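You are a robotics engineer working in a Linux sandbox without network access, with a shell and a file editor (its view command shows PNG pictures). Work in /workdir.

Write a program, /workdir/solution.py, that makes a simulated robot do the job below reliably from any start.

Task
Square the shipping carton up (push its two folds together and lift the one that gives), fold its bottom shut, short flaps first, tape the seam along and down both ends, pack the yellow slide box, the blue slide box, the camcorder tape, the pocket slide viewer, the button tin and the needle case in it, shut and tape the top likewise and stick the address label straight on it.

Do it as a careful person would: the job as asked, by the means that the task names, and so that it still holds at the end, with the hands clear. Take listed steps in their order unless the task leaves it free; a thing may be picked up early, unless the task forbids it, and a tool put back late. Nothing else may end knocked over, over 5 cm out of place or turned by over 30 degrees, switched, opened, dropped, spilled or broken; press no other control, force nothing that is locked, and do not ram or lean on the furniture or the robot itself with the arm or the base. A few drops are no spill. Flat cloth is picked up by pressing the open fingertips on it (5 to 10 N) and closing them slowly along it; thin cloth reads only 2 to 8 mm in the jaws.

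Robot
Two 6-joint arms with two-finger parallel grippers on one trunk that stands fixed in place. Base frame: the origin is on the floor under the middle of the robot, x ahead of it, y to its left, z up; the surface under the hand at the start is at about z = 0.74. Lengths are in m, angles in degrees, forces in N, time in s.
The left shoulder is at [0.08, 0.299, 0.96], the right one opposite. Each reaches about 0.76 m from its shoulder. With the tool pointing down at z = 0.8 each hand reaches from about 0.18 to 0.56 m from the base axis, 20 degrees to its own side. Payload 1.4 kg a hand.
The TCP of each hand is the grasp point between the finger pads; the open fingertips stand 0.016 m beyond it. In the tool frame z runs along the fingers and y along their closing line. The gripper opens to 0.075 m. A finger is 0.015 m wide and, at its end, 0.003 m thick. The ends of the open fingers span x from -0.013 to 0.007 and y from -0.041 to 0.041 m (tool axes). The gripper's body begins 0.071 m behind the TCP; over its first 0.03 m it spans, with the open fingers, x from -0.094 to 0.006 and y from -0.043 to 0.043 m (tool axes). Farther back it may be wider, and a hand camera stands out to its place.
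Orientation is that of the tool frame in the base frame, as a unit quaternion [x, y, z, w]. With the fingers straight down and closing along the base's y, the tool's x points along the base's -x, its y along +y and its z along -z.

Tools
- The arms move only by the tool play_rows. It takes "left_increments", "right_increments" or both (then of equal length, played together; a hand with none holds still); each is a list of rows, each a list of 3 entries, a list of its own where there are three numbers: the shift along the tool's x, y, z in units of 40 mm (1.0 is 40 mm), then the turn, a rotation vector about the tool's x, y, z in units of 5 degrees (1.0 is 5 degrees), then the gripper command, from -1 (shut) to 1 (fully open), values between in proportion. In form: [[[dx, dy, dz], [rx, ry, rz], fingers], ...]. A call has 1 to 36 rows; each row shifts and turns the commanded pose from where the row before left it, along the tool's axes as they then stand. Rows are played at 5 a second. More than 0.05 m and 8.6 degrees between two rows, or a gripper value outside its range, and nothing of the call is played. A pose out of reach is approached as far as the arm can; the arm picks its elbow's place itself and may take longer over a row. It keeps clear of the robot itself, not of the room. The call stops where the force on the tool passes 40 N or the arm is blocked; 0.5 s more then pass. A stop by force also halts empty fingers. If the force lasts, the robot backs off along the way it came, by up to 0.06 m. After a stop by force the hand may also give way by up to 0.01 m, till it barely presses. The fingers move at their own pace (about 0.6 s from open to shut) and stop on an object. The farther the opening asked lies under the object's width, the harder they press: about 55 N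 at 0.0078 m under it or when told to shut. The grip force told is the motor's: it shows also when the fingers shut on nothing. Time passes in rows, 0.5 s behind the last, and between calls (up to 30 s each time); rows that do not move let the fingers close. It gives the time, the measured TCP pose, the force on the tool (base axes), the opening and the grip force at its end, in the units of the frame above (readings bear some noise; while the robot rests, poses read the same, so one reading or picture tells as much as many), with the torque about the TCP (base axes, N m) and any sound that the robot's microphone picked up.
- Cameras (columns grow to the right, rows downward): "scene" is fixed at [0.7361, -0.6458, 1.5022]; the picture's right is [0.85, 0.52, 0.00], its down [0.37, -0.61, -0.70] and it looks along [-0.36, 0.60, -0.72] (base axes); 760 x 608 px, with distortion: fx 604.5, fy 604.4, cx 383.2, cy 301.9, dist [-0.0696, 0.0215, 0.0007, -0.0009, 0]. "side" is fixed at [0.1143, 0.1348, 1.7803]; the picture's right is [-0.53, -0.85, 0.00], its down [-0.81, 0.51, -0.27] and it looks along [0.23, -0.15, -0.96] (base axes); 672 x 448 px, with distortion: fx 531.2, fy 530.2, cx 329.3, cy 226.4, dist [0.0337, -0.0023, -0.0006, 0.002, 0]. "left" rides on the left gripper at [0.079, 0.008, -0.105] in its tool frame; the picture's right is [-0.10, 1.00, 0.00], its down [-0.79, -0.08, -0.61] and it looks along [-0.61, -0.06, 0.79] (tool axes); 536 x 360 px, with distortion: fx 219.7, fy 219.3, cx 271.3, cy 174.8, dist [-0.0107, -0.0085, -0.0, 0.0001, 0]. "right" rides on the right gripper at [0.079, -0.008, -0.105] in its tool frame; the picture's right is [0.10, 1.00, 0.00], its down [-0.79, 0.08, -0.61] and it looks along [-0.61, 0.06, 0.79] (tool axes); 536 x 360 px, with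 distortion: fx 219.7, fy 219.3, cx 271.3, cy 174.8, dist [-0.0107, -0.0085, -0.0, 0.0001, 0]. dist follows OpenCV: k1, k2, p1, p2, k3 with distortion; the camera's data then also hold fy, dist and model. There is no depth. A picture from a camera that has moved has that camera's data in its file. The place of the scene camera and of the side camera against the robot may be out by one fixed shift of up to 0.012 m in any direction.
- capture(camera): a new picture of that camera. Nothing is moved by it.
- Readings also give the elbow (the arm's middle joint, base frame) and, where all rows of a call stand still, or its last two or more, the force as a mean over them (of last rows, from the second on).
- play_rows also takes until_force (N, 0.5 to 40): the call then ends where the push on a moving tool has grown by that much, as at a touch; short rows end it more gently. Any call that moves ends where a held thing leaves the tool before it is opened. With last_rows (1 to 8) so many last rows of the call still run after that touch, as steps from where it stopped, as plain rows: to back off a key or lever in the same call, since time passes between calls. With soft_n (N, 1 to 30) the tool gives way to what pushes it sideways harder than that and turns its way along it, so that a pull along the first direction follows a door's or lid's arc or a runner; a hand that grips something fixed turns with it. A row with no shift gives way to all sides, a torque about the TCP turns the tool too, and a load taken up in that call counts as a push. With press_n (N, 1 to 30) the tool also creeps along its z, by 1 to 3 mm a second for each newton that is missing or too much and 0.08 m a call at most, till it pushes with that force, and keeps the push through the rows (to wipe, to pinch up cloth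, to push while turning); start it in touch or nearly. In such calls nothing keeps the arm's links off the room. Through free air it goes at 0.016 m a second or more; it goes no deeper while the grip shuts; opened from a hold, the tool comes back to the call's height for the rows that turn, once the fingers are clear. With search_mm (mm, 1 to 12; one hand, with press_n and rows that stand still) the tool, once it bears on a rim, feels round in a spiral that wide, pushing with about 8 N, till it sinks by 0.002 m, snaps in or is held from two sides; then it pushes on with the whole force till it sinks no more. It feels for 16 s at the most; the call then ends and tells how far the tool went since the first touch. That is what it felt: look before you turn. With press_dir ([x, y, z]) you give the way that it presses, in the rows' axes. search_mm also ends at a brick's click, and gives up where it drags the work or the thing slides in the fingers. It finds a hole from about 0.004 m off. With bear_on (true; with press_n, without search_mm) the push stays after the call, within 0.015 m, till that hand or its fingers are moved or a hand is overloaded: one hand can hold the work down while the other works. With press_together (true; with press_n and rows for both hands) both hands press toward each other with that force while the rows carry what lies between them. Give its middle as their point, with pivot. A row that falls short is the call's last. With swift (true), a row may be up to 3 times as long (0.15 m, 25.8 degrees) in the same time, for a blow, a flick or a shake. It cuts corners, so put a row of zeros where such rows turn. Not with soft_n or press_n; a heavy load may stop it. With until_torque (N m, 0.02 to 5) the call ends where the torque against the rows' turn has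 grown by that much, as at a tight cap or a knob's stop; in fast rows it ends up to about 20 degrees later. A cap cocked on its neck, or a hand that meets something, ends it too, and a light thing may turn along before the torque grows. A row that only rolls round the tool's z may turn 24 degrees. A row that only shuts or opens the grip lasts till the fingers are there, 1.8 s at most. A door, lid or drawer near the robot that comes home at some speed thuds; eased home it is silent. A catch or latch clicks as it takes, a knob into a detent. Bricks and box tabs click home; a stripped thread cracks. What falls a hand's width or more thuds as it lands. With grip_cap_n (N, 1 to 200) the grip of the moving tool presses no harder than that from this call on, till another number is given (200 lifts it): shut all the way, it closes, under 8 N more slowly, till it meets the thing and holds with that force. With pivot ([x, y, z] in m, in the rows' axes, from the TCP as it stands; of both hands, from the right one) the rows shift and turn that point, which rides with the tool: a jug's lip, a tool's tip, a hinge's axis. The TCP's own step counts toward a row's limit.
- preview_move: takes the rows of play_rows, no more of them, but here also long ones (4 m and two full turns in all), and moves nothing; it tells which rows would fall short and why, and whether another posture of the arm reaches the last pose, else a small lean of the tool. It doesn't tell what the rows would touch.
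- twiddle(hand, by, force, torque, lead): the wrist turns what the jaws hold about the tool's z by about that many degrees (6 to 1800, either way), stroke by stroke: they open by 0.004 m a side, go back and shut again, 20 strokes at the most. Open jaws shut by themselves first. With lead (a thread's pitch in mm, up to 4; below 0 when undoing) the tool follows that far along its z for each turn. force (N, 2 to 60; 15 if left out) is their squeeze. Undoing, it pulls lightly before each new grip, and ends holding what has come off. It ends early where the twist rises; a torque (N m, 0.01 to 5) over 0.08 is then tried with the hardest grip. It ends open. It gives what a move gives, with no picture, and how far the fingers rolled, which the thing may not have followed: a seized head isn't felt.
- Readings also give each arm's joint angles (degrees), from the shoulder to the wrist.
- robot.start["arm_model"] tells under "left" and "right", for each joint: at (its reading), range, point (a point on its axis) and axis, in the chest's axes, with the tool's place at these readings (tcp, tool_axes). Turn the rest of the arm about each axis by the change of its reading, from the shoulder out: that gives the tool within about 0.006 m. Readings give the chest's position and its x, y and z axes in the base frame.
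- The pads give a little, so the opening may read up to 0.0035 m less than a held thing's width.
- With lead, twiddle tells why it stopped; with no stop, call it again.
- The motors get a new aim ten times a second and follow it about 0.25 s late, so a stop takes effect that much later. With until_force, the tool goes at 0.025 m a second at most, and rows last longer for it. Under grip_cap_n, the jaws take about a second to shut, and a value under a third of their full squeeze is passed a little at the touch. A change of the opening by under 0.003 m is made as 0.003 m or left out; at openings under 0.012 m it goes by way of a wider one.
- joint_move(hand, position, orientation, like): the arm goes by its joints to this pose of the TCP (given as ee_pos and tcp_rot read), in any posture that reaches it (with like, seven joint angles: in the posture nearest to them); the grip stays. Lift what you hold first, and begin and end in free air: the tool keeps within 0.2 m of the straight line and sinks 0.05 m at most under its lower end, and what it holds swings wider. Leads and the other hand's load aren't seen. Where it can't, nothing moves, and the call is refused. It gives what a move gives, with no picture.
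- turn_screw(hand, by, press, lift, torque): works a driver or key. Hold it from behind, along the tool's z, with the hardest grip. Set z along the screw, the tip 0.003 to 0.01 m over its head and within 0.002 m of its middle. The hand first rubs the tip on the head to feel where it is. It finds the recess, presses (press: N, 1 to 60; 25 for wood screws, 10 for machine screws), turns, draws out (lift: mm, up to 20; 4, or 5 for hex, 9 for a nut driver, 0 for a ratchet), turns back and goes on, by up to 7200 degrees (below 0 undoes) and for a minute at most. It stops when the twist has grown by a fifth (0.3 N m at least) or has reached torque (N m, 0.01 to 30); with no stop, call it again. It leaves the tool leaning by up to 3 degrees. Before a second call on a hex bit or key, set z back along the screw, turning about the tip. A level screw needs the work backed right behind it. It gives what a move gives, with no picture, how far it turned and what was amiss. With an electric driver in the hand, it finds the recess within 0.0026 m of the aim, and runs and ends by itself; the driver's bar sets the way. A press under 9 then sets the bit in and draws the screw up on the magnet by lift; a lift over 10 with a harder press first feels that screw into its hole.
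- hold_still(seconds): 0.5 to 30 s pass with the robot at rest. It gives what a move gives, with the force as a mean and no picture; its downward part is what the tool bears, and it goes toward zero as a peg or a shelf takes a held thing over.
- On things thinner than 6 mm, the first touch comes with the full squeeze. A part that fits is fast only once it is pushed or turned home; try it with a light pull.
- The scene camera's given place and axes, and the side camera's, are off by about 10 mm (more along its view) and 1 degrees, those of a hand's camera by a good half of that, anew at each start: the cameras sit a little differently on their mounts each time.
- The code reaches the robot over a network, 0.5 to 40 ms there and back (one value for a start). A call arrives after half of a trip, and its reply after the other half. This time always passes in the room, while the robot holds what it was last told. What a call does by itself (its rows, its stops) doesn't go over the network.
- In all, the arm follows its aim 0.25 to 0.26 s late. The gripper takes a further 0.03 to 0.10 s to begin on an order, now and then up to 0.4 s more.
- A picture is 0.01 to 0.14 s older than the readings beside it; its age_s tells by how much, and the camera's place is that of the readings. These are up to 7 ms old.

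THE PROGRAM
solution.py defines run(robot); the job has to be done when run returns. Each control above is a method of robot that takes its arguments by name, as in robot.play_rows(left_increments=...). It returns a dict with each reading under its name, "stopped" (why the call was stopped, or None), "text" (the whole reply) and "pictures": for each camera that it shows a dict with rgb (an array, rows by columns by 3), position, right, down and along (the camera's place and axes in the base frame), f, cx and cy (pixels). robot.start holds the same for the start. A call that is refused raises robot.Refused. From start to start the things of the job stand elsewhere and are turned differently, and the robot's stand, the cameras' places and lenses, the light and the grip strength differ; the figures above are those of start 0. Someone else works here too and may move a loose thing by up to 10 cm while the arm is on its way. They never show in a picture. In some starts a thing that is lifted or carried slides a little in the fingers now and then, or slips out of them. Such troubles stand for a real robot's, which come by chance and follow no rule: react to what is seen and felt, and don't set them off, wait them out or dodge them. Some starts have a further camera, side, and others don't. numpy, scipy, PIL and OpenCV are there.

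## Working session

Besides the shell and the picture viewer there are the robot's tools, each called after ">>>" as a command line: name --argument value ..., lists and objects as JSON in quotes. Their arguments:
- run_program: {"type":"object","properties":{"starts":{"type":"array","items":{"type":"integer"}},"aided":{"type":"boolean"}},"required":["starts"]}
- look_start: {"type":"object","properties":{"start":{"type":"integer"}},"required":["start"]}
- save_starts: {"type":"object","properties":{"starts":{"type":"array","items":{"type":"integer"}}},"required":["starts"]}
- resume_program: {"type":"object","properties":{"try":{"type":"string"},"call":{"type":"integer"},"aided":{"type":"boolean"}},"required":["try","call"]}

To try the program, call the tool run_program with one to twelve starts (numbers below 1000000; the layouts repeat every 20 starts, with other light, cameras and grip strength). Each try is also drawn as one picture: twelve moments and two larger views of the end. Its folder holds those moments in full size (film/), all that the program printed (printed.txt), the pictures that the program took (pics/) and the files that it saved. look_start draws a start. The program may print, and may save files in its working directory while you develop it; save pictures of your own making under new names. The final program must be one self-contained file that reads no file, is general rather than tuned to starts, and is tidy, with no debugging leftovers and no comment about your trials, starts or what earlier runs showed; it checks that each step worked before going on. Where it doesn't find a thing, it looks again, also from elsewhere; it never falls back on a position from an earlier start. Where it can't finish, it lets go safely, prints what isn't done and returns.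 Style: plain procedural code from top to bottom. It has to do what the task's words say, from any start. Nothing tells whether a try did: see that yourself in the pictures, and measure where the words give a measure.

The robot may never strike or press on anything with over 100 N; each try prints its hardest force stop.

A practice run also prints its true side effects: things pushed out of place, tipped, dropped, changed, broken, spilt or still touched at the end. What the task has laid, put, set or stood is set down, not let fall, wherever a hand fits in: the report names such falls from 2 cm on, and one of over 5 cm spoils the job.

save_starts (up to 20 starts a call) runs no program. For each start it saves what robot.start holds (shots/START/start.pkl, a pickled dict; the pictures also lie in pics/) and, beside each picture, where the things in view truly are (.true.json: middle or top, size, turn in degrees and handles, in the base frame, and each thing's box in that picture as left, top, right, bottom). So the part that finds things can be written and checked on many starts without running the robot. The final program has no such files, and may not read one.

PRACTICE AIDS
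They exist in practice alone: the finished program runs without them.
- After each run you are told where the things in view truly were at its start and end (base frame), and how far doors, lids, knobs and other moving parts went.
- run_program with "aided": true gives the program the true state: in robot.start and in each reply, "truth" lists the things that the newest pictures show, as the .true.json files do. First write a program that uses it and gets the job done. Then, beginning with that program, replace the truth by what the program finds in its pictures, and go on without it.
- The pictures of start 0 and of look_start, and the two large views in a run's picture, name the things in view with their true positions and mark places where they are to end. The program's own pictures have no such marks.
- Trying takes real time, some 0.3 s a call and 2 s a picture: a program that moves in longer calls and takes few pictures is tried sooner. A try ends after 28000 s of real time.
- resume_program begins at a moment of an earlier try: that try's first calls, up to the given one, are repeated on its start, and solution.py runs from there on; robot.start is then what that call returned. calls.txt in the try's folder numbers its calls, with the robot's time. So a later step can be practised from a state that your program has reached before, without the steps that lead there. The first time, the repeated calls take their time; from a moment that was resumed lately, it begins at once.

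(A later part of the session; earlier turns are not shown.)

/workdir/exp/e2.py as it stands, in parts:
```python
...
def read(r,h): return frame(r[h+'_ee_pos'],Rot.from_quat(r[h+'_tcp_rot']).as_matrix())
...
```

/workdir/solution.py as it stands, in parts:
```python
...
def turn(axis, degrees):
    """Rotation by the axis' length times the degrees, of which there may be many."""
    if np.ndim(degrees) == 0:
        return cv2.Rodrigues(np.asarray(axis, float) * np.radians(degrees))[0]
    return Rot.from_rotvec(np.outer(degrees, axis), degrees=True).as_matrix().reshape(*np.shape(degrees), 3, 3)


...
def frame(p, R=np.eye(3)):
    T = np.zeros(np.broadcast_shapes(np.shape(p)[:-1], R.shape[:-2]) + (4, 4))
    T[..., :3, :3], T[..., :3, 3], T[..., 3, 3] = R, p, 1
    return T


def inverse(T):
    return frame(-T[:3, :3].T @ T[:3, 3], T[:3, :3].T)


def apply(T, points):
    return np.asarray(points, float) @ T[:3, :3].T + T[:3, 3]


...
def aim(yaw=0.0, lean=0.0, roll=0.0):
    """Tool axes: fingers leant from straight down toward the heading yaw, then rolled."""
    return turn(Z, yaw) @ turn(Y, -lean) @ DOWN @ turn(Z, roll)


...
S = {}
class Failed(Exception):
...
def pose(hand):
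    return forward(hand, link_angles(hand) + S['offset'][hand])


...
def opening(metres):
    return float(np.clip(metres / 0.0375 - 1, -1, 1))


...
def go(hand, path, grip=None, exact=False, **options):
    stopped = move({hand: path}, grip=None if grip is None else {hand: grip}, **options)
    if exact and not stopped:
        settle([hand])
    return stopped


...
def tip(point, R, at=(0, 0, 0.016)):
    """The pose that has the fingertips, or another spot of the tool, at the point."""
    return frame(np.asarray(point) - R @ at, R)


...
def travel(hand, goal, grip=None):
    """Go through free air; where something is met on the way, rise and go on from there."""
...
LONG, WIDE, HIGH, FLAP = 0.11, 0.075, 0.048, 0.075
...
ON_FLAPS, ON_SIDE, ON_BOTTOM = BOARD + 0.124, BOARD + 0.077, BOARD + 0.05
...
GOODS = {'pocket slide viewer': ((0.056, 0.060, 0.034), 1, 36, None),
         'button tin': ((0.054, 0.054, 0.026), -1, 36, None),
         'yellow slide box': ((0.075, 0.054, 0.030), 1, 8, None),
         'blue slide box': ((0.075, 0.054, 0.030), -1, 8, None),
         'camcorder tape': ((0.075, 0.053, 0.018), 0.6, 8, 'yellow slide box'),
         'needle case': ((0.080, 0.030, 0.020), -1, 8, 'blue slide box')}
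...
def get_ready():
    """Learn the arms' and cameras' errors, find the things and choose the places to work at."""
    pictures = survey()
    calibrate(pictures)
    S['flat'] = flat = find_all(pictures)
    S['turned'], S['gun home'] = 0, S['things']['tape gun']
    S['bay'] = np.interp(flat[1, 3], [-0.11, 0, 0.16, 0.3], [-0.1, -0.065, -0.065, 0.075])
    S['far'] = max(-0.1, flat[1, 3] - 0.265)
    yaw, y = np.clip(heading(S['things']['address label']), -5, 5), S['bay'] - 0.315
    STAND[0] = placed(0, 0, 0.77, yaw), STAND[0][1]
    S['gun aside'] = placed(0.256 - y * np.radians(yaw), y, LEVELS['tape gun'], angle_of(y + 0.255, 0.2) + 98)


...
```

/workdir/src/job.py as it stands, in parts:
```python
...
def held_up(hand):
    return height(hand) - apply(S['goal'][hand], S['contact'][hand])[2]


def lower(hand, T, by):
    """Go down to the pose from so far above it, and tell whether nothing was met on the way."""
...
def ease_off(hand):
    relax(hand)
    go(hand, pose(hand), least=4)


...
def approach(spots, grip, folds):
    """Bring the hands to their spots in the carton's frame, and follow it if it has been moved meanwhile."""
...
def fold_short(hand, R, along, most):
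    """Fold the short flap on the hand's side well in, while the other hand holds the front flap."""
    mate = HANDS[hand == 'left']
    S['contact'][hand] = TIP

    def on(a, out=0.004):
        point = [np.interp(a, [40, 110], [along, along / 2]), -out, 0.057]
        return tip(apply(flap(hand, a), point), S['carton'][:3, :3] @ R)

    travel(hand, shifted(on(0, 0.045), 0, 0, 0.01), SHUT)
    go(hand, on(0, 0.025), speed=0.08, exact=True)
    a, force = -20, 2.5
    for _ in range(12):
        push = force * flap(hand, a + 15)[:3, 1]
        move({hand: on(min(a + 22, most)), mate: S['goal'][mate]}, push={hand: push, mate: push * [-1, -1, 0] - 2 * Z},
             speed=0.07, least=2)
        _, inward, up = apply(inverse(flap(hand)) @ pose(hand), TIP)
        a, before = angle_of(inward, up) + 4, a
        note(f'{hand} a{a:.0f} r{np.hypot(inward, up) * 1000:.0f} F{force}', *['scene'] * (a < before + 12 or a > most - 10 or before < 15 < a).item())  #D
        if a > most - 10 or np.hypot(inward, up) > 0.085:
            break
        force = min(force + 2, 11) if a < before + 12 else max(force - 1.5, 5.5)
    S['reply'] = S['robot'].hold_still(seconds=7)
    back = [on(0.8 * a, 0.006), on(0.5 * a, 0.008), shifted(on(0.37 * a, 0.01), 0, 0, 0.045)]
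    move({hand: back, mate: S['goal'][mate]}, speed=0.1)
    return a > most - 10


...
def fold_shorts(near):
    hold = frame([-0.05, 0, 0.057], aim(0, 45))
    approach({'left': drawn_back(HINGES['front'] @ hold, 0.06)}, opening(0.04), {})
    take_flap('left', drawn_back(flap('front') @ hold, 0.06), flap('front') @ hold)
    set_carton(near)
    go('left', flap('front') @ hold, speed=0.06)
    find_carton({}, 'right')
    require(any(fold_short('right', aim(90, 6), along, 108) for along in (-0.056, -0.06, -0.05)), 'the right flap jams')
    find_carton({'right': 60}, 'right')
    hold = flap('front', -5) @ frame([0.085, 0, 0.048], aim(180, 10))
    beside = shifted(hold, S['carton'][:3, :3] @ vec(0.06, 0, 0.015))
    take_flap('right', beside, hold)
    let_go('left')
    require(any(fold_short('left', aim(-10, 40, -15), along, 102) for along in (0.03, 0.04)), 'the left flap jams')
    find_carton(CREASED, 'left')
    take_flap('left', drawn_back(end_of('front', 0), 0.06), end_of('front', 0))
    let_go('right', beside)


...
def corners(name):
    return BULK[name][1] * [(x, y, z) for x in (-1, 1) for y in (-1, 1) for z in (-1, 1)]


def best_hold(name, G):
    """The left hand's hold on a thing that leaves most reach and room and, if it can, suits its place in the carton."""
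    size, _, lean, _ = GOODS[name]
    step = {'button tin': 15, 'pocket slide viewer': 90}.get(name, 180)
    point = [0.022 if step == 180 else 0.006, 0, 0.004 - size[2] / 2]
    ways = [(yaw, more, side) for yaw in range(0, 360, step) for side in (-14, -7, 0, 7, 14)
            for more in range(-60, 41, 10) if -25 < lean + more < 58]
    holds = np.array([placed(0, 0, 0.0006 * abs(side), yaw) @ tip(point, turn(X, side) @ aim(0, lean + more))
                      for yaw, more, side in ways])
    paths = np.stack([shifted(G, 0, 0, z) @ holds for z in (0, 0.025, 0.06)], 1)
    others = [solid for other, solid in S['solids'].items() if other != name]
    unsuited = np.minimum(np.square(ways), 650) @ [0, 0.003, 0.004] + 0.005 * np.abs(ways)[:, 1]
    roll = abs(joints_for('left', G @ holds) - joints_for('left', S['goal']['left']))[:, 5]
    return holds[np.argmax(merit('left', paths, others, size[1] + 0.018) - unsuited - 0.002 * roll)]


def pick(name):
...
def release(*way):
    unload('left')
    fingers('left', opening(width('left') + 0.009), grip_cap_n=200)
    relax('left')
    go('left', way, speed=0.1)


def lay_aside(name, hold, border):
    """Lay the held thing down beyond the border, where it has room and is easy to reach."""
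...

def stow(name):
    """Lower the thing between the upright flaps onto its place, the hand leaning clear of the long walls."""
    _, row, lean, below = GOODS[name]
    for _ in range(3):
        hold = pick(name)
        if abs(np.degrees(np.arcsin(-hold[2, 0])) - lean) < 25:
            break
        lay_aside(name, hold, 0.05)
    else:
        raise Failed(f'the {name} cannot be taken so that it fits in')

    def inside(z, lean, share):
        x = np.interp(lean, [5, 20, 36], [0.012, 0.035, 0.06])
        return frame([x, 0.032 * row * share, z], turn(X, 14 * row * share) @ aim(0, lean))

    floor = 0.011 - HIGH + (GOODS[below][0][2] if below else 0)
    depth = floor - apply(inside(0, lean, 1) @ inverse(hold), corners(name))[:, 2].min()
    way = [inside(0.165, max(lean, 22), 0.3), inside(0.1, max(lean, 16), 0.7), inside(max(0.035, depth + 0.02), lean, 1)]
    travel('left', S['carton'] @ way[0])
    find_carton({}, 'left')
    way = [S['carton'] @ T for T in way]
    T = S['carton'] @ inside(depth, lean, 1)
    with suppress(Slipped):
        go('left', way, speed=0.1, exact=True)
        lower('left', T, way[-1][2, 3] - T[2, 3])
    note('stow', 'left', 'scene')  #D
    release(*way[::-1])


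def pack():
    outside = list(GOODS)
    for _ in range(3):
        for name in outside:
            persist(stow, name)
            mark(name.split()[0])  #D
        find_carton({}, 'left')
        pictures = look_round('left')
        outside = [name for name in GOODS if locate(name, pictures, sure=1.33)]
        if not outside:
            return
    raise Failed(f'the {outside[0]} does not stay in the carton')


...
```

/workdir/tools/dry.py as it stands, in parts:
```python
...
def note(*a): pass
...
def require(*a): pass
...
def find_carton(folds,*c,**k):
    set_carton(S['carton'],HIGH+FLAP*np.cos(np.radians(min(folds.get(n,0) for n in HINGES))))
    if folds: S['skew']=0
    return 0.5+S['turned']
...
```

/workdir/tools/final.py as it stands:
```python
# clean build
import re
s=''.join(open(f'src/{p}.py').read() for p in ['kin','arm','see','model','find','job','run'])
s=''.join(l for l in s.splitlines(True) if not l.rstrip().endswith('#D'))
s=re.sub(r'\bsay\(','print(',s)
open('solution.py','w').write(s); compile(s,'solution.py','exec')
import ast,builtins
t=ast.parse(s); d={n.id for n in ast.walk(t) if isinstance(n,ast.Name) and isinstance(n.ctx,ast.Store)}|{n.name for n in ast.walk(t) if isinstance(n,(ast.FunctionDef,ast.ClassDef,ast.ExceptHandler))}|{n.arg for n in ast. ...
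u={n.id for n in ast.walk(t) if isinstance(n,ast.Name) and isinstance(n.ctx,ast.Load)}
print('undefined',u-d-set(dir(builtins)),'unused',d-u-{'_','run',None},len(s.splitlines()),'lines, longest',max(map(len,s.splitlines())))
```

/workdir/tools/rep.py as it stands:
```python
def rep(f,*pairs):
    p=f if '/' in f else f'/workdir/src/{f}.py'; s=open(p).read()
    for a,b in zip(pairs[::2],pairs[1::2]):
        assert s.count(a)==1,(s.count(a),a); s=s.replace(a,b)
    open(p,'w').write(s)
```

View /workdir/v/m.png

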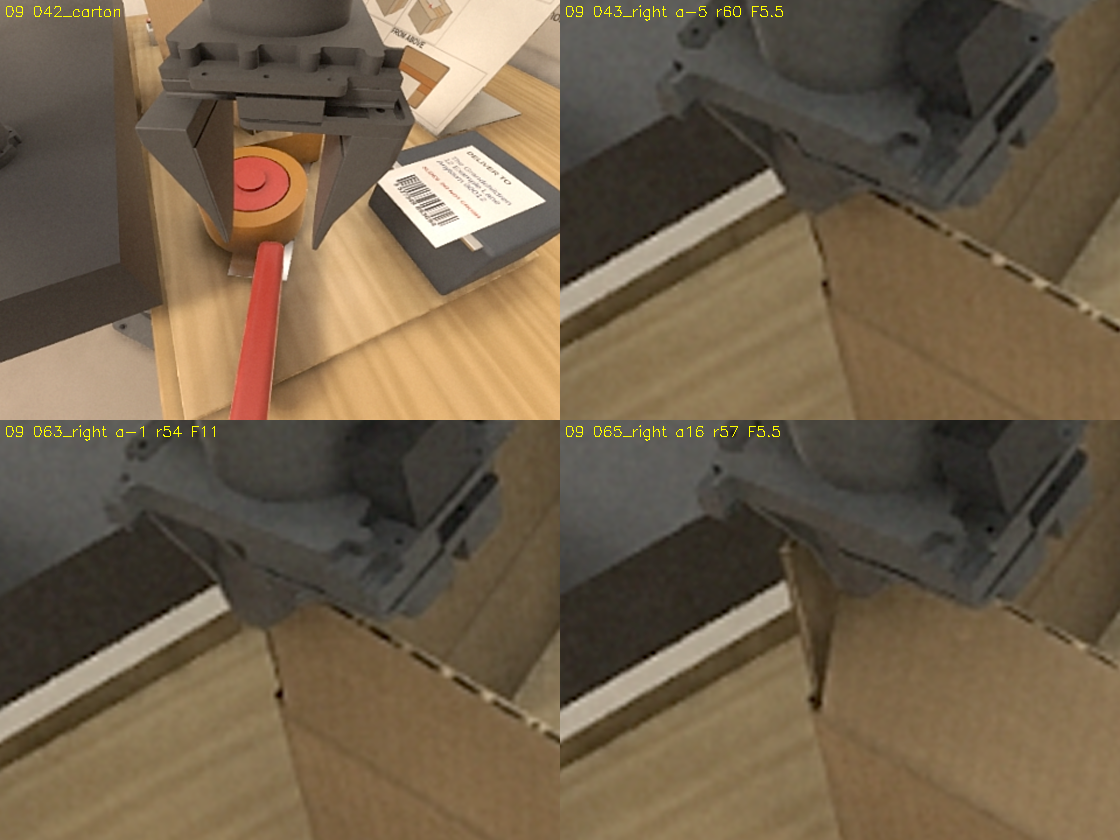

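```bash
cd /workdir; for r in runs/075_start*; do grep -B1 -m1 "right a" $r/log.txt | head -1 | sed 's/  */ /g' | cut -c1-140;  grep -A400 -m1 "right a" $r/log.txt | grep -m1 " carton " | sed 's/  */ /g; s/^/      /' | cut -c1-150; done
```

```text
50 carton [ 0.344 -0.063 0.873] -61.5 by [ 4. 3. -1.] 0.5 th 87 [ 1. 3. -1. 0.] s0.52 vs truth [-13. -10. -1.] -2.0 tilt 0 bbf=-1 bw=92 lw=8
      53 carton [ 0.345 -0.064 0.873] -60.5 by [ 1. -1. -0.] 0.9 th 87 [-2. 66. 0. -0.] s0.50 vs truth [-12. -11. -0.] -1.7 tilt 0 bbf=-1 bw=92 lw=87 
26 carton [ 0.341 -0.099 0.873] -62.1 by [ 1. -2. 2.] -0.1 th 86 [-1. 1. 0. -2.] s0.60 vs truth [-12. -5. -0.] 0.7 tilt 0 bw=94 lw=85
      29 carton [ 0.345 -0.092 0.873] -61.1 by [4. 7. 1.] 1.0 th 87 [ 0. 61. -1. -0.] s0.56 vs truth [-10. 1. -0.] 1.1 tilt 0 bbf=-1 bw=92 fbf=-1 lw=8
34 carton [ 0.332 -0.047 0.873] -61.7 by [-8. 7. -0.] 0.3 th 86 [-0. -1. -0. -3.] s0.64 vs truth [-0. -4. -2.] -0.2 tilt 1 bw=94 lw=86
      37 carton [ 0.34 -0.051 0.873] -60.7 by [ 8. -4. 1.] 1.0 th 87 [ 1. 58. 0. -2.] s0.58 vs truth [ 2. -7. -1.] 0.0 tilt 0 bw=92 lw=87 rbf=56 rw=87
42 carton [ 0.342 -0.063 0.873] -61.5 by [ 2. 2. -0.] 0.5 th 86 [-0. 1. 0. -1.] s0.60 vs truth [-9. -4. -0.] -0.9 tilt 0 bbf=-1 bw=94 lw=85
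      45 carton [ 0.343 -0.059 0.873] -59.5 by [2. 3. 0.] 2.0 th 87 [ 1. 62. 1. -1.] s0.55 vs truth [-11. -2. -0.] 0.0 tilt 0 bbf=-1 bw=92 lw=87 rbf=6
26 carton [ 0.343 -0.062 0.873] -61.9 by [3. 3. 1.] 0.1 th 88 [ 1. -1. -1. 1.] s0.58 vs truth [ 8. 4. -1.] 0.4 tilt 0 bw=92 lw=87
      29 carton [ 0.344 -0.062 0.873] -60.7 by [ 0. -1. -1.] 1.2 th 87 [-0. 60. -0. 0.] s0.58 vs truth [ 6. 3. -0.] 1.2 tilt 0 bw=92 lw=87 rbf=58 rw=8
26 carton [ 0.344 -0.055 0.873] -61.6 by [ 4. 10. -0.] 0.4 th 88 [1. 0. 2. 0.] s0.64 vs truth [-6. 11. -2.] 1.7 tilt 1 bw=92 fbf=-1 lw=87
      29 carton [ 0.343 -0.058 0.873] -61.2 by [-1. -3. 2.] 0.4 th 88 [-1. 59. 2. -2.] s0.56 vs truth [-10. 5. -1.] 1.2 tilt 0 bw=92 lw=87 rbf=59 rw=8
34 carton [ 0.339 -0.061 0.873] -62.3 by [-1. 4. 1.] -0.3 th 85 [-1. -1. -1. -1.] s0.60 vs truth [-10. 3. -2.] 0.2 tilt 1 bw=94 lw=85
      37 carton [ 0.343 -0.065 0.873] -61.6 by [ 4. -3. 2.] 0.7 th 87 [ 1. 60. 1. -2.] s0.53 vs truth [-10. 1. -1.] -0.1 tilt 0 bw=92 lw=87 rbf=57 rw=
42 carton [ 0.344 -0.06 0.873] -62.1 by [4. 5. 0.] -0.1 th 85 [ 1. -1. -2. 2.] s0.56 vs truth [-14. 5. -2.] 0.5 tilt 1 lw=85
      45 carton [ 0.345 -0.062 0.873] -61.0 by [ 2. -2. 1.] 1.1 th 87 [-0. 67. -0. -2.] s0.53 vs truth [-16. 5. -1.] 0.9 tilt 0 bw=92 fbf=-1 lw=87 rbf
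34 carton [ 0.339 -0.044 0.873] -62.6 by [-1. 10. -1.] -0.6 th 85 [-0. -0. -0. 2.] s0.50 vs truth [ 9. 19. -1.] 2.7 tilt 1 ftf=1 lw=83
      37 carton [ 0.344 -0.045 0.873] -61.5 by [ 5. -1. -0.] 1.2 th 87 [ 0. 62. -0. -0.] s0.54 vs truth [10. 18. -1.] 3.3 tilt 0 bbf=-1 bw=92 fbf=-1 l
34 carton [ 0.34 -0.063 0.873] -61.9 by [0. 2. 2.] 0.1 th 86 [ 1. -2. 2. -1.] s0.59 vs truth [-10. 0. -3.] -0.4 tilt 1 bw=94 fbf=-1 lw=85
      37 carton [ 0.345 -0.063 0.873] -61.1 by [ 5. -1. 2.] 0.8 th 87 [ 1. 59. -0. -1.] s0.57 vs truth [-10. -1. -1.] -0.3 tilt 0 bw=92 lw=87 rbf=61 r
42 carton [ 0.338 -0.062 0.873] -62.3 by [-2. 3. -1.] -0.3 th 88 [ 1. -0. -1. 0.] s0.58 vs truth [-3. 2. -2.] 0.1 tilt 1 bbf=1 bw=92 fbf=-1 
      45 carton [ 0.341 -0.064 0.873] -60.7 by [ 3. -2. 1.] 1.6 th 87 [ 1. 66. 1. -1.] s0.59 vs truth [-3. -1. -1.] 0.9 tilt 0 bw=92 fbf=-1 lw=87 rbf=
42 carton [ 0.33 -0.063 0.873] -63.0 by [-10. 2. -3.] -1.0 th 85 [ 1. -2. -2. 2.] s0.56 vs truth [-1. 16. -2.] 2.6 tilt 1 fbf=-1 ftf=1 lw=84
      67 carton [ 0.341 -0.062 0.873] -61.0 by [11. 0. 3.] 2.0 th 88 [-0. 69. 1. 2.] s0.55 vs truth [ 4. 14. -1.] 3.1 tilt 1 bbf=-1 bw=92 lw=87 rbf=65
```

```bash
cd /workdir && for r in runs/07[0145]_start*; do grep -B2 -A1 "SLIPPED" $r/log.txt | grep -v "SLIPPED\|^--" | sed 's/  */ /g; s/the held thing.*//; s/ e\[.*//' | cut -c1-110 | paste - - - | sed "s/^/${r: -4} /"; done
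```

```text
1409  l [0.464 0.266 0.753]	 STOP 83 stopped in row 3 (left hand): 	9 yellow slide box [0.457 0.244 0.764] 81 [0.86 0.82] vs truth [-14. 24. 0.] 3 tilt 0
1819  l [0.536 0.175 0.748]	 STOP 89 stopped in row 1 (left hand): 	10 blue slide box [0.539 0.192 0.757] 91 [0.8 0.77] vs truth [-6. 13. -3.] 2 tilt 11
1819 158 tape gun [ 0.277 -0.387 0.779] 67 [0.87 0.7 ] vs truth [9. 6. 1.] 2 tilt 0	 STOP 970 stopped in row 3 (right hand): 	159 carton [ 0.442 -0.101 0.799] -56.5 by [-0. -4. 2.] -0.4 th 91 [88. 89. 49. 56.] s0.64 vs truth [-2. 11. -0
t308  l [0.447 0.271 0.804]	 STOP 767 stopped in row 1 (left hand): 	
2101 151 tape gun [ 0.272 -0.378 0.779] 67 [0.69 0.74] vs truth [7. 2. 1.] 2 tilt 0	 STOP 926 stopped in row 3 (right hand): 	152 tape gun [ 0.282 -0.379 0.778] 69 [0.73 0.78] vs truth [7. 4. 0.] 2 tilt 0
2817  l [0.51 0.436 0.756]	 STOP 557 stopped in row 9 (left hand): 	FAILED the left arm cannot reach a pose on its way (joints [-17. 49. -76. 96. -5. 16.]) ['pack', 'persist', 'g
2000 72 tape gun [ 0.248 -0.374 0.775] 65 [0.66 0.72] vs truth [-25. -10. -3.] -3 tilt 0	 STOP 417 stopped in row 3 (right hand): 	73 carton [ 0.419 -0.098 0.873] -51.3 by [ 1. -5. -1.] -0.3 th 89 [88. 89. 54. 55.] s0.72 vs truth [-15. -11. 
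2000  l [0.43 0.176 0.749]	 STOP 705 stopped in row 3 (left hand): 	118 camcorder tape [0.43 0.2 0.755] 82 [0.74 0.7 ] vs truth [ -0. -12. -3.] -1 tilt 0
2000  l [0.429 0.176 0.755]	 STOP 728 stopped in row 7 (left hand): 	 LEANT right [ 0. -0. 1. -0. -3. 0.] [ -0. -13. -12. 91. 0. 0.]
2817  STOP 546 stopped in row 12 (left hand): 	 TXT 546 heard: thud	87 blue slide box [0.669 0.265 0.761] 86 [0.45 0.44] vs truth [195. 123. -3.] 35 tilt 0
3306 56 tape gun [ 0.256 -0.371 0.775] 66 [0.54 0.76] vs truth [-11. -3. -3.] 0 tilt 0	 STOP 334 stopped in row 3 (right hand): 	57 carton [ 0.424 -0.101 0.873] -54.1 by [ 2. -7. -0.] -1.1 th 88 [89. 92. 55. 53.] s0.66 vs truth [-11. -3. -
3306 59 tape gun [ 0.261 -0.37 0.777] 67 [0.63 0.79] vs truth [-10. -3. -1.] -1 tilt 0	 STOP 361 stopped in row 3 (right hand): 	60 carton [ 0.425 -0.099 0.873] -53.8 by [ 1. 2. -1.] 0.3 th 89 [89. 90. 55. 54.] s0.68 vs truth [-10. -0. -0.
3306  l [0.458 0.33 0.75 ]	 STOP 605 stopped in row 3 (left hand): 	99 yellow slide box [0.455 0.32 0.763] -121 [0.85 0.78] vs truth [-8. -0. -1.] -1 tilt 0
3407  l [0.489 0.337 0.748]	 STOP 563 stopped in row 3 (left hand): 	99 yellow slide box [0.471 0.348 0.761] -36 [0.78 0.77] vs truth [-9. 6. -3.] 1 tilt 0
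3509  l [0.218 0.243 0.764]	 STOP 575 stopped in row 8 (left hand): 	113 pocket slide viewer [0.333 0.199 0.767] -81 [0.84 0.7 ] vs truth [-10. 15. 1.] 3 tilt 0
3509  l [0.317 0.446 0.754]	 STOP 734 stopped in row 4 (left hand): 	 LEANT right [ 0. 0. 0. 0. -2. -0.] [ -1. -11. -18. 91. 1. -1.]
```

```bash
cd /workdir && cat > /tmp/e.py <<'E'
exec(open('tools/rep.py').read())
rep('run',"[-0.1, -0.065, -0.065, 0.075]","[-0.085, -0.065, -0.065, 0.075]")
rep('job',"""    find_carton({}, 'right')
    require(any(fold_short('right', aim(90, 6), along, 108) for along in (-0.056, -0.06, -0.05)), 'the right flap jams')
""","""    approach({'right': tip([0.165, -0.056, 0.125], aim(90, 6))}, opening(0.04), {})
    require(any(fold_short('right', aim(90, 6), along, 108) for along in (-0.055, -0.048, -0.059, -0.043)),
            'the right flap jams')
""",
"""        if a > most - 10 or np.hypot(inward, up) > 0.085:
""","""        if a > most - 10 or np.hypot(inward, up) > 0.085 or (force == 11 and a < before + 1):
""")
s=open('src/job.py').read()
a=s.index('def stow(name):'); b=s.index('def pack():')
s=s[:a]+'''def pick_to_fit(name):
    """Take the thing with about the lean that its place in the carton needs, laying it down anew if need be."""
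    for _ in range(3):
        hold = pick(name)
        if abs(np.degrees(np.arcsin(-hold[2, 0])) - GOODS[name][2]) < 25:
            return hold
        lay_aside(name, hold, 0.05)
    raise Failed(f'the {name} cannot be taken so that it fits in')


def stow(name):
    """Lower the thing between the upright flaps onto its place, or beside that if it would stand out there."""
    _, first, lean, below = GOODS[name]
    hold = pick_to_fit(name)

    def inside(z, lean, row):
        x = np.interp(lean, [5, 20, 36], [0.009, 0.035, 0.063])
        return S['carton'] @ frame([x, 0.032 * row, z], turn(X, 14 * row) @ aim(0, lean))

    def levels(T):
        return apply(T @ inverse(hold), corners(name))[:, 2] - ON_BOTTOM

    travel('left', inside(0.165, max(lean, 22), 0.3 * first))
    find_carton({}, 'left')
    for row in (first, -np.sign(first)):
        depth = 0.011 - HIGH + (GOODS[below][0][2] if below else 0) - levels(inside(0, lean, row)).min()
        above = max(0.035, depth + 0.02)
        way = [inside(0.165, max(lean, 22), 0.3 * row), inside(0.1, max(lean, 16), 0.7 * row), inside(above, lean, row)]
        with suppress(Slipped):
            go('left', way, speed=0.1, exact=True)
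            lower('left', inside(depth, lean, row), above - depth)
            note('stow', 'left', 'scene')  #D
            if held_up('left') > 0.012:
                ease_off('left')
        if not S['carried'] or levels(pose('left')).max() < HIGH:
            break
    release(*way[::-1])


'''+s[b:]
s=s.replace("point = [0.022 if step == 180 else 0.006, 0,","point = [0.022 if step == 180 else 0.003, 0,")
open('src/job.py','w').write(s)
E
python3 /tmp/e.py; for l in 8 5; do for y in 3 -3; do YAW=$y python3 tools/dry.py $l -p 2>&1 | grep -v "open_carton0 [lp][ir]\|tape_seam\|look_round" | cut -c1-150; done; done; python3 tools/final.py; awk 'length>120{print NR": "$0}' solution.py
```

```text
   pack1 pocket slide viewer [0.23 0.1 ] lean 8 side -14
   pack1 button tin [0.24 0.18] lean 0 side 0
   pack1 yellow slide box [0.51 0.14] lean 0 side 0
   pack1 blue slide box [0.42 0.29] lean 0 side 0
   pack1 camcorder tape [0.31 0.26] lean 0 side 0
   pack1 needle case [0.33 0.1 ] lean 0 side 0
8 t 797 calls 521 [margin arms stand things carton]
   fold_shut0 take_flap 313/70 [  4  76 129 163  23]
   fold_shut0 take_flap 317/70 [ 25 101  94 -10  17]
   fold_shut0 start_long 329 [  4  77 126 203  21]
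   fold_shut1 fold_long 389 [  1 139  67 131 999]
   open_carton0 pocket slide viewer [0.24 0.07] lean 8 side -14
   open_carton0 needle case [0.34 0.06] lean 0 side 0
   pack1 pocket slide viewer [0.44 0.16] lean 0 side 0
   pack1 button tin [0.26 0.16] lean 0 side 0
   pack1 yellow slide box [0.52 0.09] lean -0 side -7
   pack1 blue slide box [0.45 0.24] lean 0 side 0
   pack1 camcorder tape [0.34 0.22] lean 0 side 0
   pack1 needle case [0.35 0.11] lean 0 side 0
8 t 839 calls 561 [margin arms stand things carton]
   fold_shut0 take_flap 313/70 [  4  76 129 163  23]
   fold_shut0 take_flap 317/70 [ 26 101  92  -6  20]
   fold_shut0 start_long 329 [  4  77 127 196  21]
   fold_shut1 fold_long 389 [  1 139  57 131 999]
   open_carton0 camcorder tape [0.31 0.36] lean 0 side 0
   pack1 pocket slide viewer [0.22 0.38] lean -0 side 7
   pack1 button tin [0.22 0.47] lean -0 side 0
   pack1 yellow slide box [0.44 0.42] lean 0 side 0
   pack1 blue slide box [0.46 0.54] lean 0 side 0
   pack1 camcorder tape [0.32 0.44] lean 0 side 0
   pack1 needle case [0.3  0.53] lean 0 side 0
5 t 853 calls 552 [margin arms stand things carton]
   stand_on_flaps0 stand_up 210 [  1 297  20 133 999]
   fold_shut0 fold_short 308/291 [  4  57 124 150 999]
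   fold_shut0 take_flap 313/70 [  4  79 128 163  23]
   fold_shut0 start_long 329 [  4  75 124 199  22]
   fold_shut1 fold_long 389 [  1 140  69 235 999]
   open_carton0 camcorder tape [0.35 0.33] lean 0 side 0
   pack1 pocket slide viewer [0.26 0.35] lean -0 side 7
   pack1 button tin [0.26 0.44] lean -0 side 0
   pack1 yellow slide box [0.48 0.37] lean 0 side 0
   pack1 blue slide box [0.51 0.49] lean 0 side 0
   pack1 camcorder tape [0.36 0.4 ] lean 0 side 0
   pack1 needle case [0.36 0.49] lean 0 side 0
5 t 851 calls 551 [margin arms stand things carton]
   stand_on_flaps0 stand_up 210 [  4 280  22 133 999]
   fold_shut0 fold_short 308/291 [  5  57 111 158 999]
   fold_shut0 take_flap 313/70 [  4  78 129 156  23]
   fold_shut0 start_long 329 [  4  76 126 189  21]
   pack1 hover 587/47 [  4 138  31  33  47]
   fold_shut1 fold_long 389 [  1 139  57 243 999]
undefined set() unused set() 1901 lines, longest 131
201:             rows += [{h: (between(last[h][0], step[h][0], (k + 1) / parts), step[h][1]) for h in hands} for k in range(parts)]
207:                 increments[h + '_increments'].append([(by[:3, 3] / 0.04).tolist(), (rotvec(by[:3, :3]) / 5).tolist(), grip])
219:             S['command'][hand] = shifted(S['command'][hand], by * unit((reading(S['reply'], hand) - S['command'][hand])[:3, 3]))
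248:         S['reply'] = S['robot'].joint_move(hand=hand, position=now[hand + '_ee_pos'], orientation=now[hand + '_tcp_rot'],
406:     arm = np.stack([*np.linspace(elbow, wrist, 7), *np.linspace(P[..., 1, :], elbow, 6)[1:-1], middle, middle + 0.06 * up,
757:                       (rectangle(-0.153, -0.02, -0.0286, -0.0066, 0.0135), RED), (disc(0.141, -0.05, 0.025, 0.012), SLATE)],
762:         | {'tape gun': (np.eye(4), (0.154, 0.063, 0.029)), 'address label': (frame([0.013, 0, -0.04]), (0.07, 0.058, 0.04))})
912:     vacant = room((grid(*area, BOARD + 0.008, 0.003)[..., None, :], np.zeros(1)), others) > min(0.018, BULK[name][1][1] / 2)
917:             cv2.fillConvexPoly(paint, (4 * half + 2 - (face @ turn(Z, yaw).T)[:, 1::-1] / 0.00075).astype(np.int32), colour)
941:         by, support = fit(rigid([face for face, _ in LOOKS[name]], T), (0.004, 0.004, 0.002, 6), pictures, (0.012, 0.006))
1000:     c = least_squares(lambda c: np.r_[(c[0] + c[1] * x + c[2] * y - z) / 0.001, c[1:] / 0.02], np.zeros(3), loss='soft_l1').x
1037:         return [apply(nudged(C, by), face) for face in carton_faces(S['skew'] + by[4], upper + by[5:], 90 * S['turned'])]
1042:         by, support = max((by, support), fit(shape, spread, pictures, guess=np.r_[far, np.zeros(5)]), key=lambda found: found[1])
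1068:     seen = unit(picture['T'][:3, 3] - points[0]) @ normal > 0.2 and sample(picture, points[None], picture['clear']).all()
1081:     picture, points = prepared(look('right')), apply(S['things']['address label'], np.outer([-0.015, -0.044, -0.052], Y))
1239:         low, lean = np.interp(a, [25, 50, 70], [0.002, 0.006, 0.011]), 54 if S['skew'] > -60 else np.interp(a, [40, 120], [10, 54])
1313:     move({h: [pinch(T, 0.03)[h], shifted(pinch(T, 0.05)[h], 0, 0, down[2, 3] + 0.06 - T[2, 3])] for h in HANDS}, speed=0.1)
1558:     go('left', [S['carton'] @ shifted(on_seam(0.075), -0.02, 0, 0), shifted(edge, 0, 0, 0.025)], SHUT, speed=0.1, exact=True)
1582:     poses = np.array([tip([LONG, 0, HIGH], aim(yaw, lean), eye + far * unit([-0.35, aside, 1])) for far in (0.22, 0.27, 0.32)
1583:                       for yaw in range(30, 141, 10) for lean in range(5, 56, 10) for aside in (-0.6, -0.3, 0, 0.3, 0.6)])
1671:     spots = frame(apply(S['flat'], grid(-0.05, 0.17, border + 0.052, 0.335, LEVELS[name] + 0.002, 0.01).reshape(-1, 3)), G[:3, :3])
1683:     """Set goods farther to the left that lie where the carton is going to be, or where the hand goes to its left fold."""
1759:     tilt = np.interp(np.linalg.norm((S['things']['address label'][:3, 3] - SHOULDERS['right'])[:2]), [0.34, 0.39], [54, 45])
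1764:         track({'right': [L @ label_pinch(x + deeper, 0.001, tilt) for x in (-0.05, -0.043, -0.041)]}, speed=0.04, most=5)
1792:     go('right', [top @ label_pinch(x, z, 35) for x, z in ((-0.018, 0.068), (-0.03, 0.045), (-0.038, 0.02), (-0.039, 0.012))],
1891:             ('fold the bottom shut', fold_shut), ('tape the bottom', tape_seam), ('turn the carton over', stand_on_bottom),
```

```bash
cd /workdir && wc -l solution.py && awk 'length>120 {print FILENAME": "FNR": "$0}' solution.py && cat tools/final.py
```

```text
1901 solution.py
solution.py: 201:             rows += [{h: (between(last[h][0], step[h][0], (k + 1) / parts), step[h][1]) for h in hands} for k in range(parts)]
solution.py: 207:                 increments[h + '_increments'].append([(by[:3, 3] / 0.04).tolist(), (rotvec(by[:3, :3]) / 5).tolist(), grip])
solution.py: 219:             S['command'][hand] = shifted(S['command'][hand], by * unit((reading(S['reply'], hand) - S['command'][hand])[:3, 3]))
solution.py: 248:         S['reply'] = S['robot'].joint_move(hand=hand, position=now[hand + '_ee_pos'], orientation=now[hand + '_tcp_rot'],
solution.py: 406:     arm = np.stack([*np.linspace(elbow, wrist, 7), *np.linspace(P[..., 1, :], elbow, 6)[1:-1], middle, middle + 0.06 * up,
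solution.py: 757:                       (rectangle(-0.153, -0.02, -0.0286, -0.0066, 0.0135), RED), (disc(0.141, -0.05, 0.025, 0.012), SLATE)],
solution.py: 762:         | {'tape gun': (np.eye(4), (0.154, 0.063, 0.029)), 'address label': (frame([0.013, 0, -0.04]), (0.07, 0.058, 0.04))})
solution.py: 912:     vacant = room((grid(*area, BOARD + 0.008, 0.003)[..., None, :], np.zeros(1)), others) > min(0.018, BULK[name][1][1] / 2)
solution.py: 917:             cv2.fillConvexPoly(paint, (4 * half + 2 - (face @ turn(Z, yaw).T)[:, 1::-1] / 0.00075).astype(np.int32), colour)
solution.py: 941:         by, support = fit(rigid([face for face, _ in LOOKS[name]], T), (0.004, 0.004, 0.002, 6), pictures, (0.012, 0.006))
solution.py: 1000:     c = least_squares(lambda c: np.r_[(c[0] + c[1] * x + c[2] * y - z) / 0.001, c[1:] / 0.02], np.zeros(3), loss='soft_l1').x
solution.py: 1037:         return [apply(nudged(C, by), face) for face in carton_faces(S['skew'] + by[4], upper + by[5:], 90 * S['turned'])]
solution.py: 1042:         by, support = max((by, support), fit(shape, spread, pictures, guess=np.r_[far, np.zeros(5)]), key=lambda found: found[1])
solution.py: 1068:     seen = unit(picture['T'][:3, 3] - points[0]) @ normal > 0.2 and sample(picture, points[None], picture['clear']).all()
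solution.py: 1081:     picture, points = prepared(look('right')), apply(S['things']['address label'], np.outer([-0.015, -0.044, -0.052], Y))
solution.py: 1239:         low, lean = np.interp(a, [25, 50, 70], [0.002, 0.006, 0.011]), 54 if S['skew'] > -60 else np.interp(a, [40, 120], [10, 54])
solution.py: 1313:     move({h: [pinch(T, 0.03)[h], shifted(pinch(T, 0.05)[h], 0, 0, down[2, 3] + 0.06 - T[2, 3])] for h in HANDS}, speed=0.1)
solution.py: 1558:     go('left', [S['carton'] @ shifted(on_seam(0.075), -0.02, 0, 0), shifted(edge, 0, 0, 0.025)], SHUT, speed=0.1, exact=True)
solution.py: 1582:     poses = np.array([tip([LONG, 0, HIGH], aim(yaw, lean), eye + far * unit([-0.35, aside, 1])) for far in (0.22, 0.27, 0.32)
solution.py: 1583:                       for yaw in range(30, 141, 10) for lean in range(5, 56, 10) for aside in (-0.6, -0.3, 0, 0.3, 0.6)])
solution.py: 1671:     spots = frame(apply(S['flat'], grid(-0.05, 0.17, border + 0.052, 0.335, LEVELS[name] + 0.002, 0.01).reshape(-1, 3)), G[:3, :3])
solution.py: 1683:     """Set goods farther to the left that lie where the carton is going to be, or where the hand goes to its left fold."""
solution.py: 1759:     tilt = np.interp(np.linalg.norm((S['things']['address label'][:3, 3] - SHOULDERS['right'])[:2]), [0.34, 0.39], [54, 45])
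solution.py: 1764:         track({'right': [L @ label_pinch(x + deeper, 0.001, tilt) for x in (-0.05, -0.043, -0.041)]}, speed=0.04, most=5)
solution.py: 1792:     go('right', [top @ label_pinch(x, z, 35) for x, z in ((-0.018, 0.068), (-0.03, 0.045), (-0.038, 0.02), (-0.039, 0.012))],
solution.py: 1891:             ('fold the bottom shut', fold_shut), ('tape the bottom', tape_seam), ('turn the carton over', stand_on_bottom),
# clean build
import re
s=''.join(open(f'src/{p}.py').read() for p in ['kin','arm','see','model','find','job','run'])
s=''.join(l for l in s.splitlines(True) if not l.rstrip().endswith('#D'))
s=re.sub(r'\bsay\(','print(',s)
open('solution.py','w').write(s); compile(s,'solution.py','exec')
import ast,builtins
t=ast.parse(s); d={n.id for n in ast.walk(t) if isinstance(n,ast.Name) and isinstance(n.ctx,ast.Store)}|{n.name for n in ast.walk(t) if isinstance(n,(ast.FunctionDef,ast.ClassDef,ast.ExceptHandler))}|{n.arg for n in ast.walk(t) if isinstance(n,ast.arg)}|{(a.asname or a.name) for n in ast.walk(t) if isinstance(n,(ast.Import,ast.ImportFrom)) for a in n.names}
u={n.id for n in ast.walk(t) if isinstance(n,ast.Name) and isinstance(n.ctx,ast.Load)}
print('undefined',u-d-set(dir(builtins)),'unused',d-u-{'_','run',None},len(s.splitlines()),'lines, longest',max(map(len,s.splitlines())))
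```

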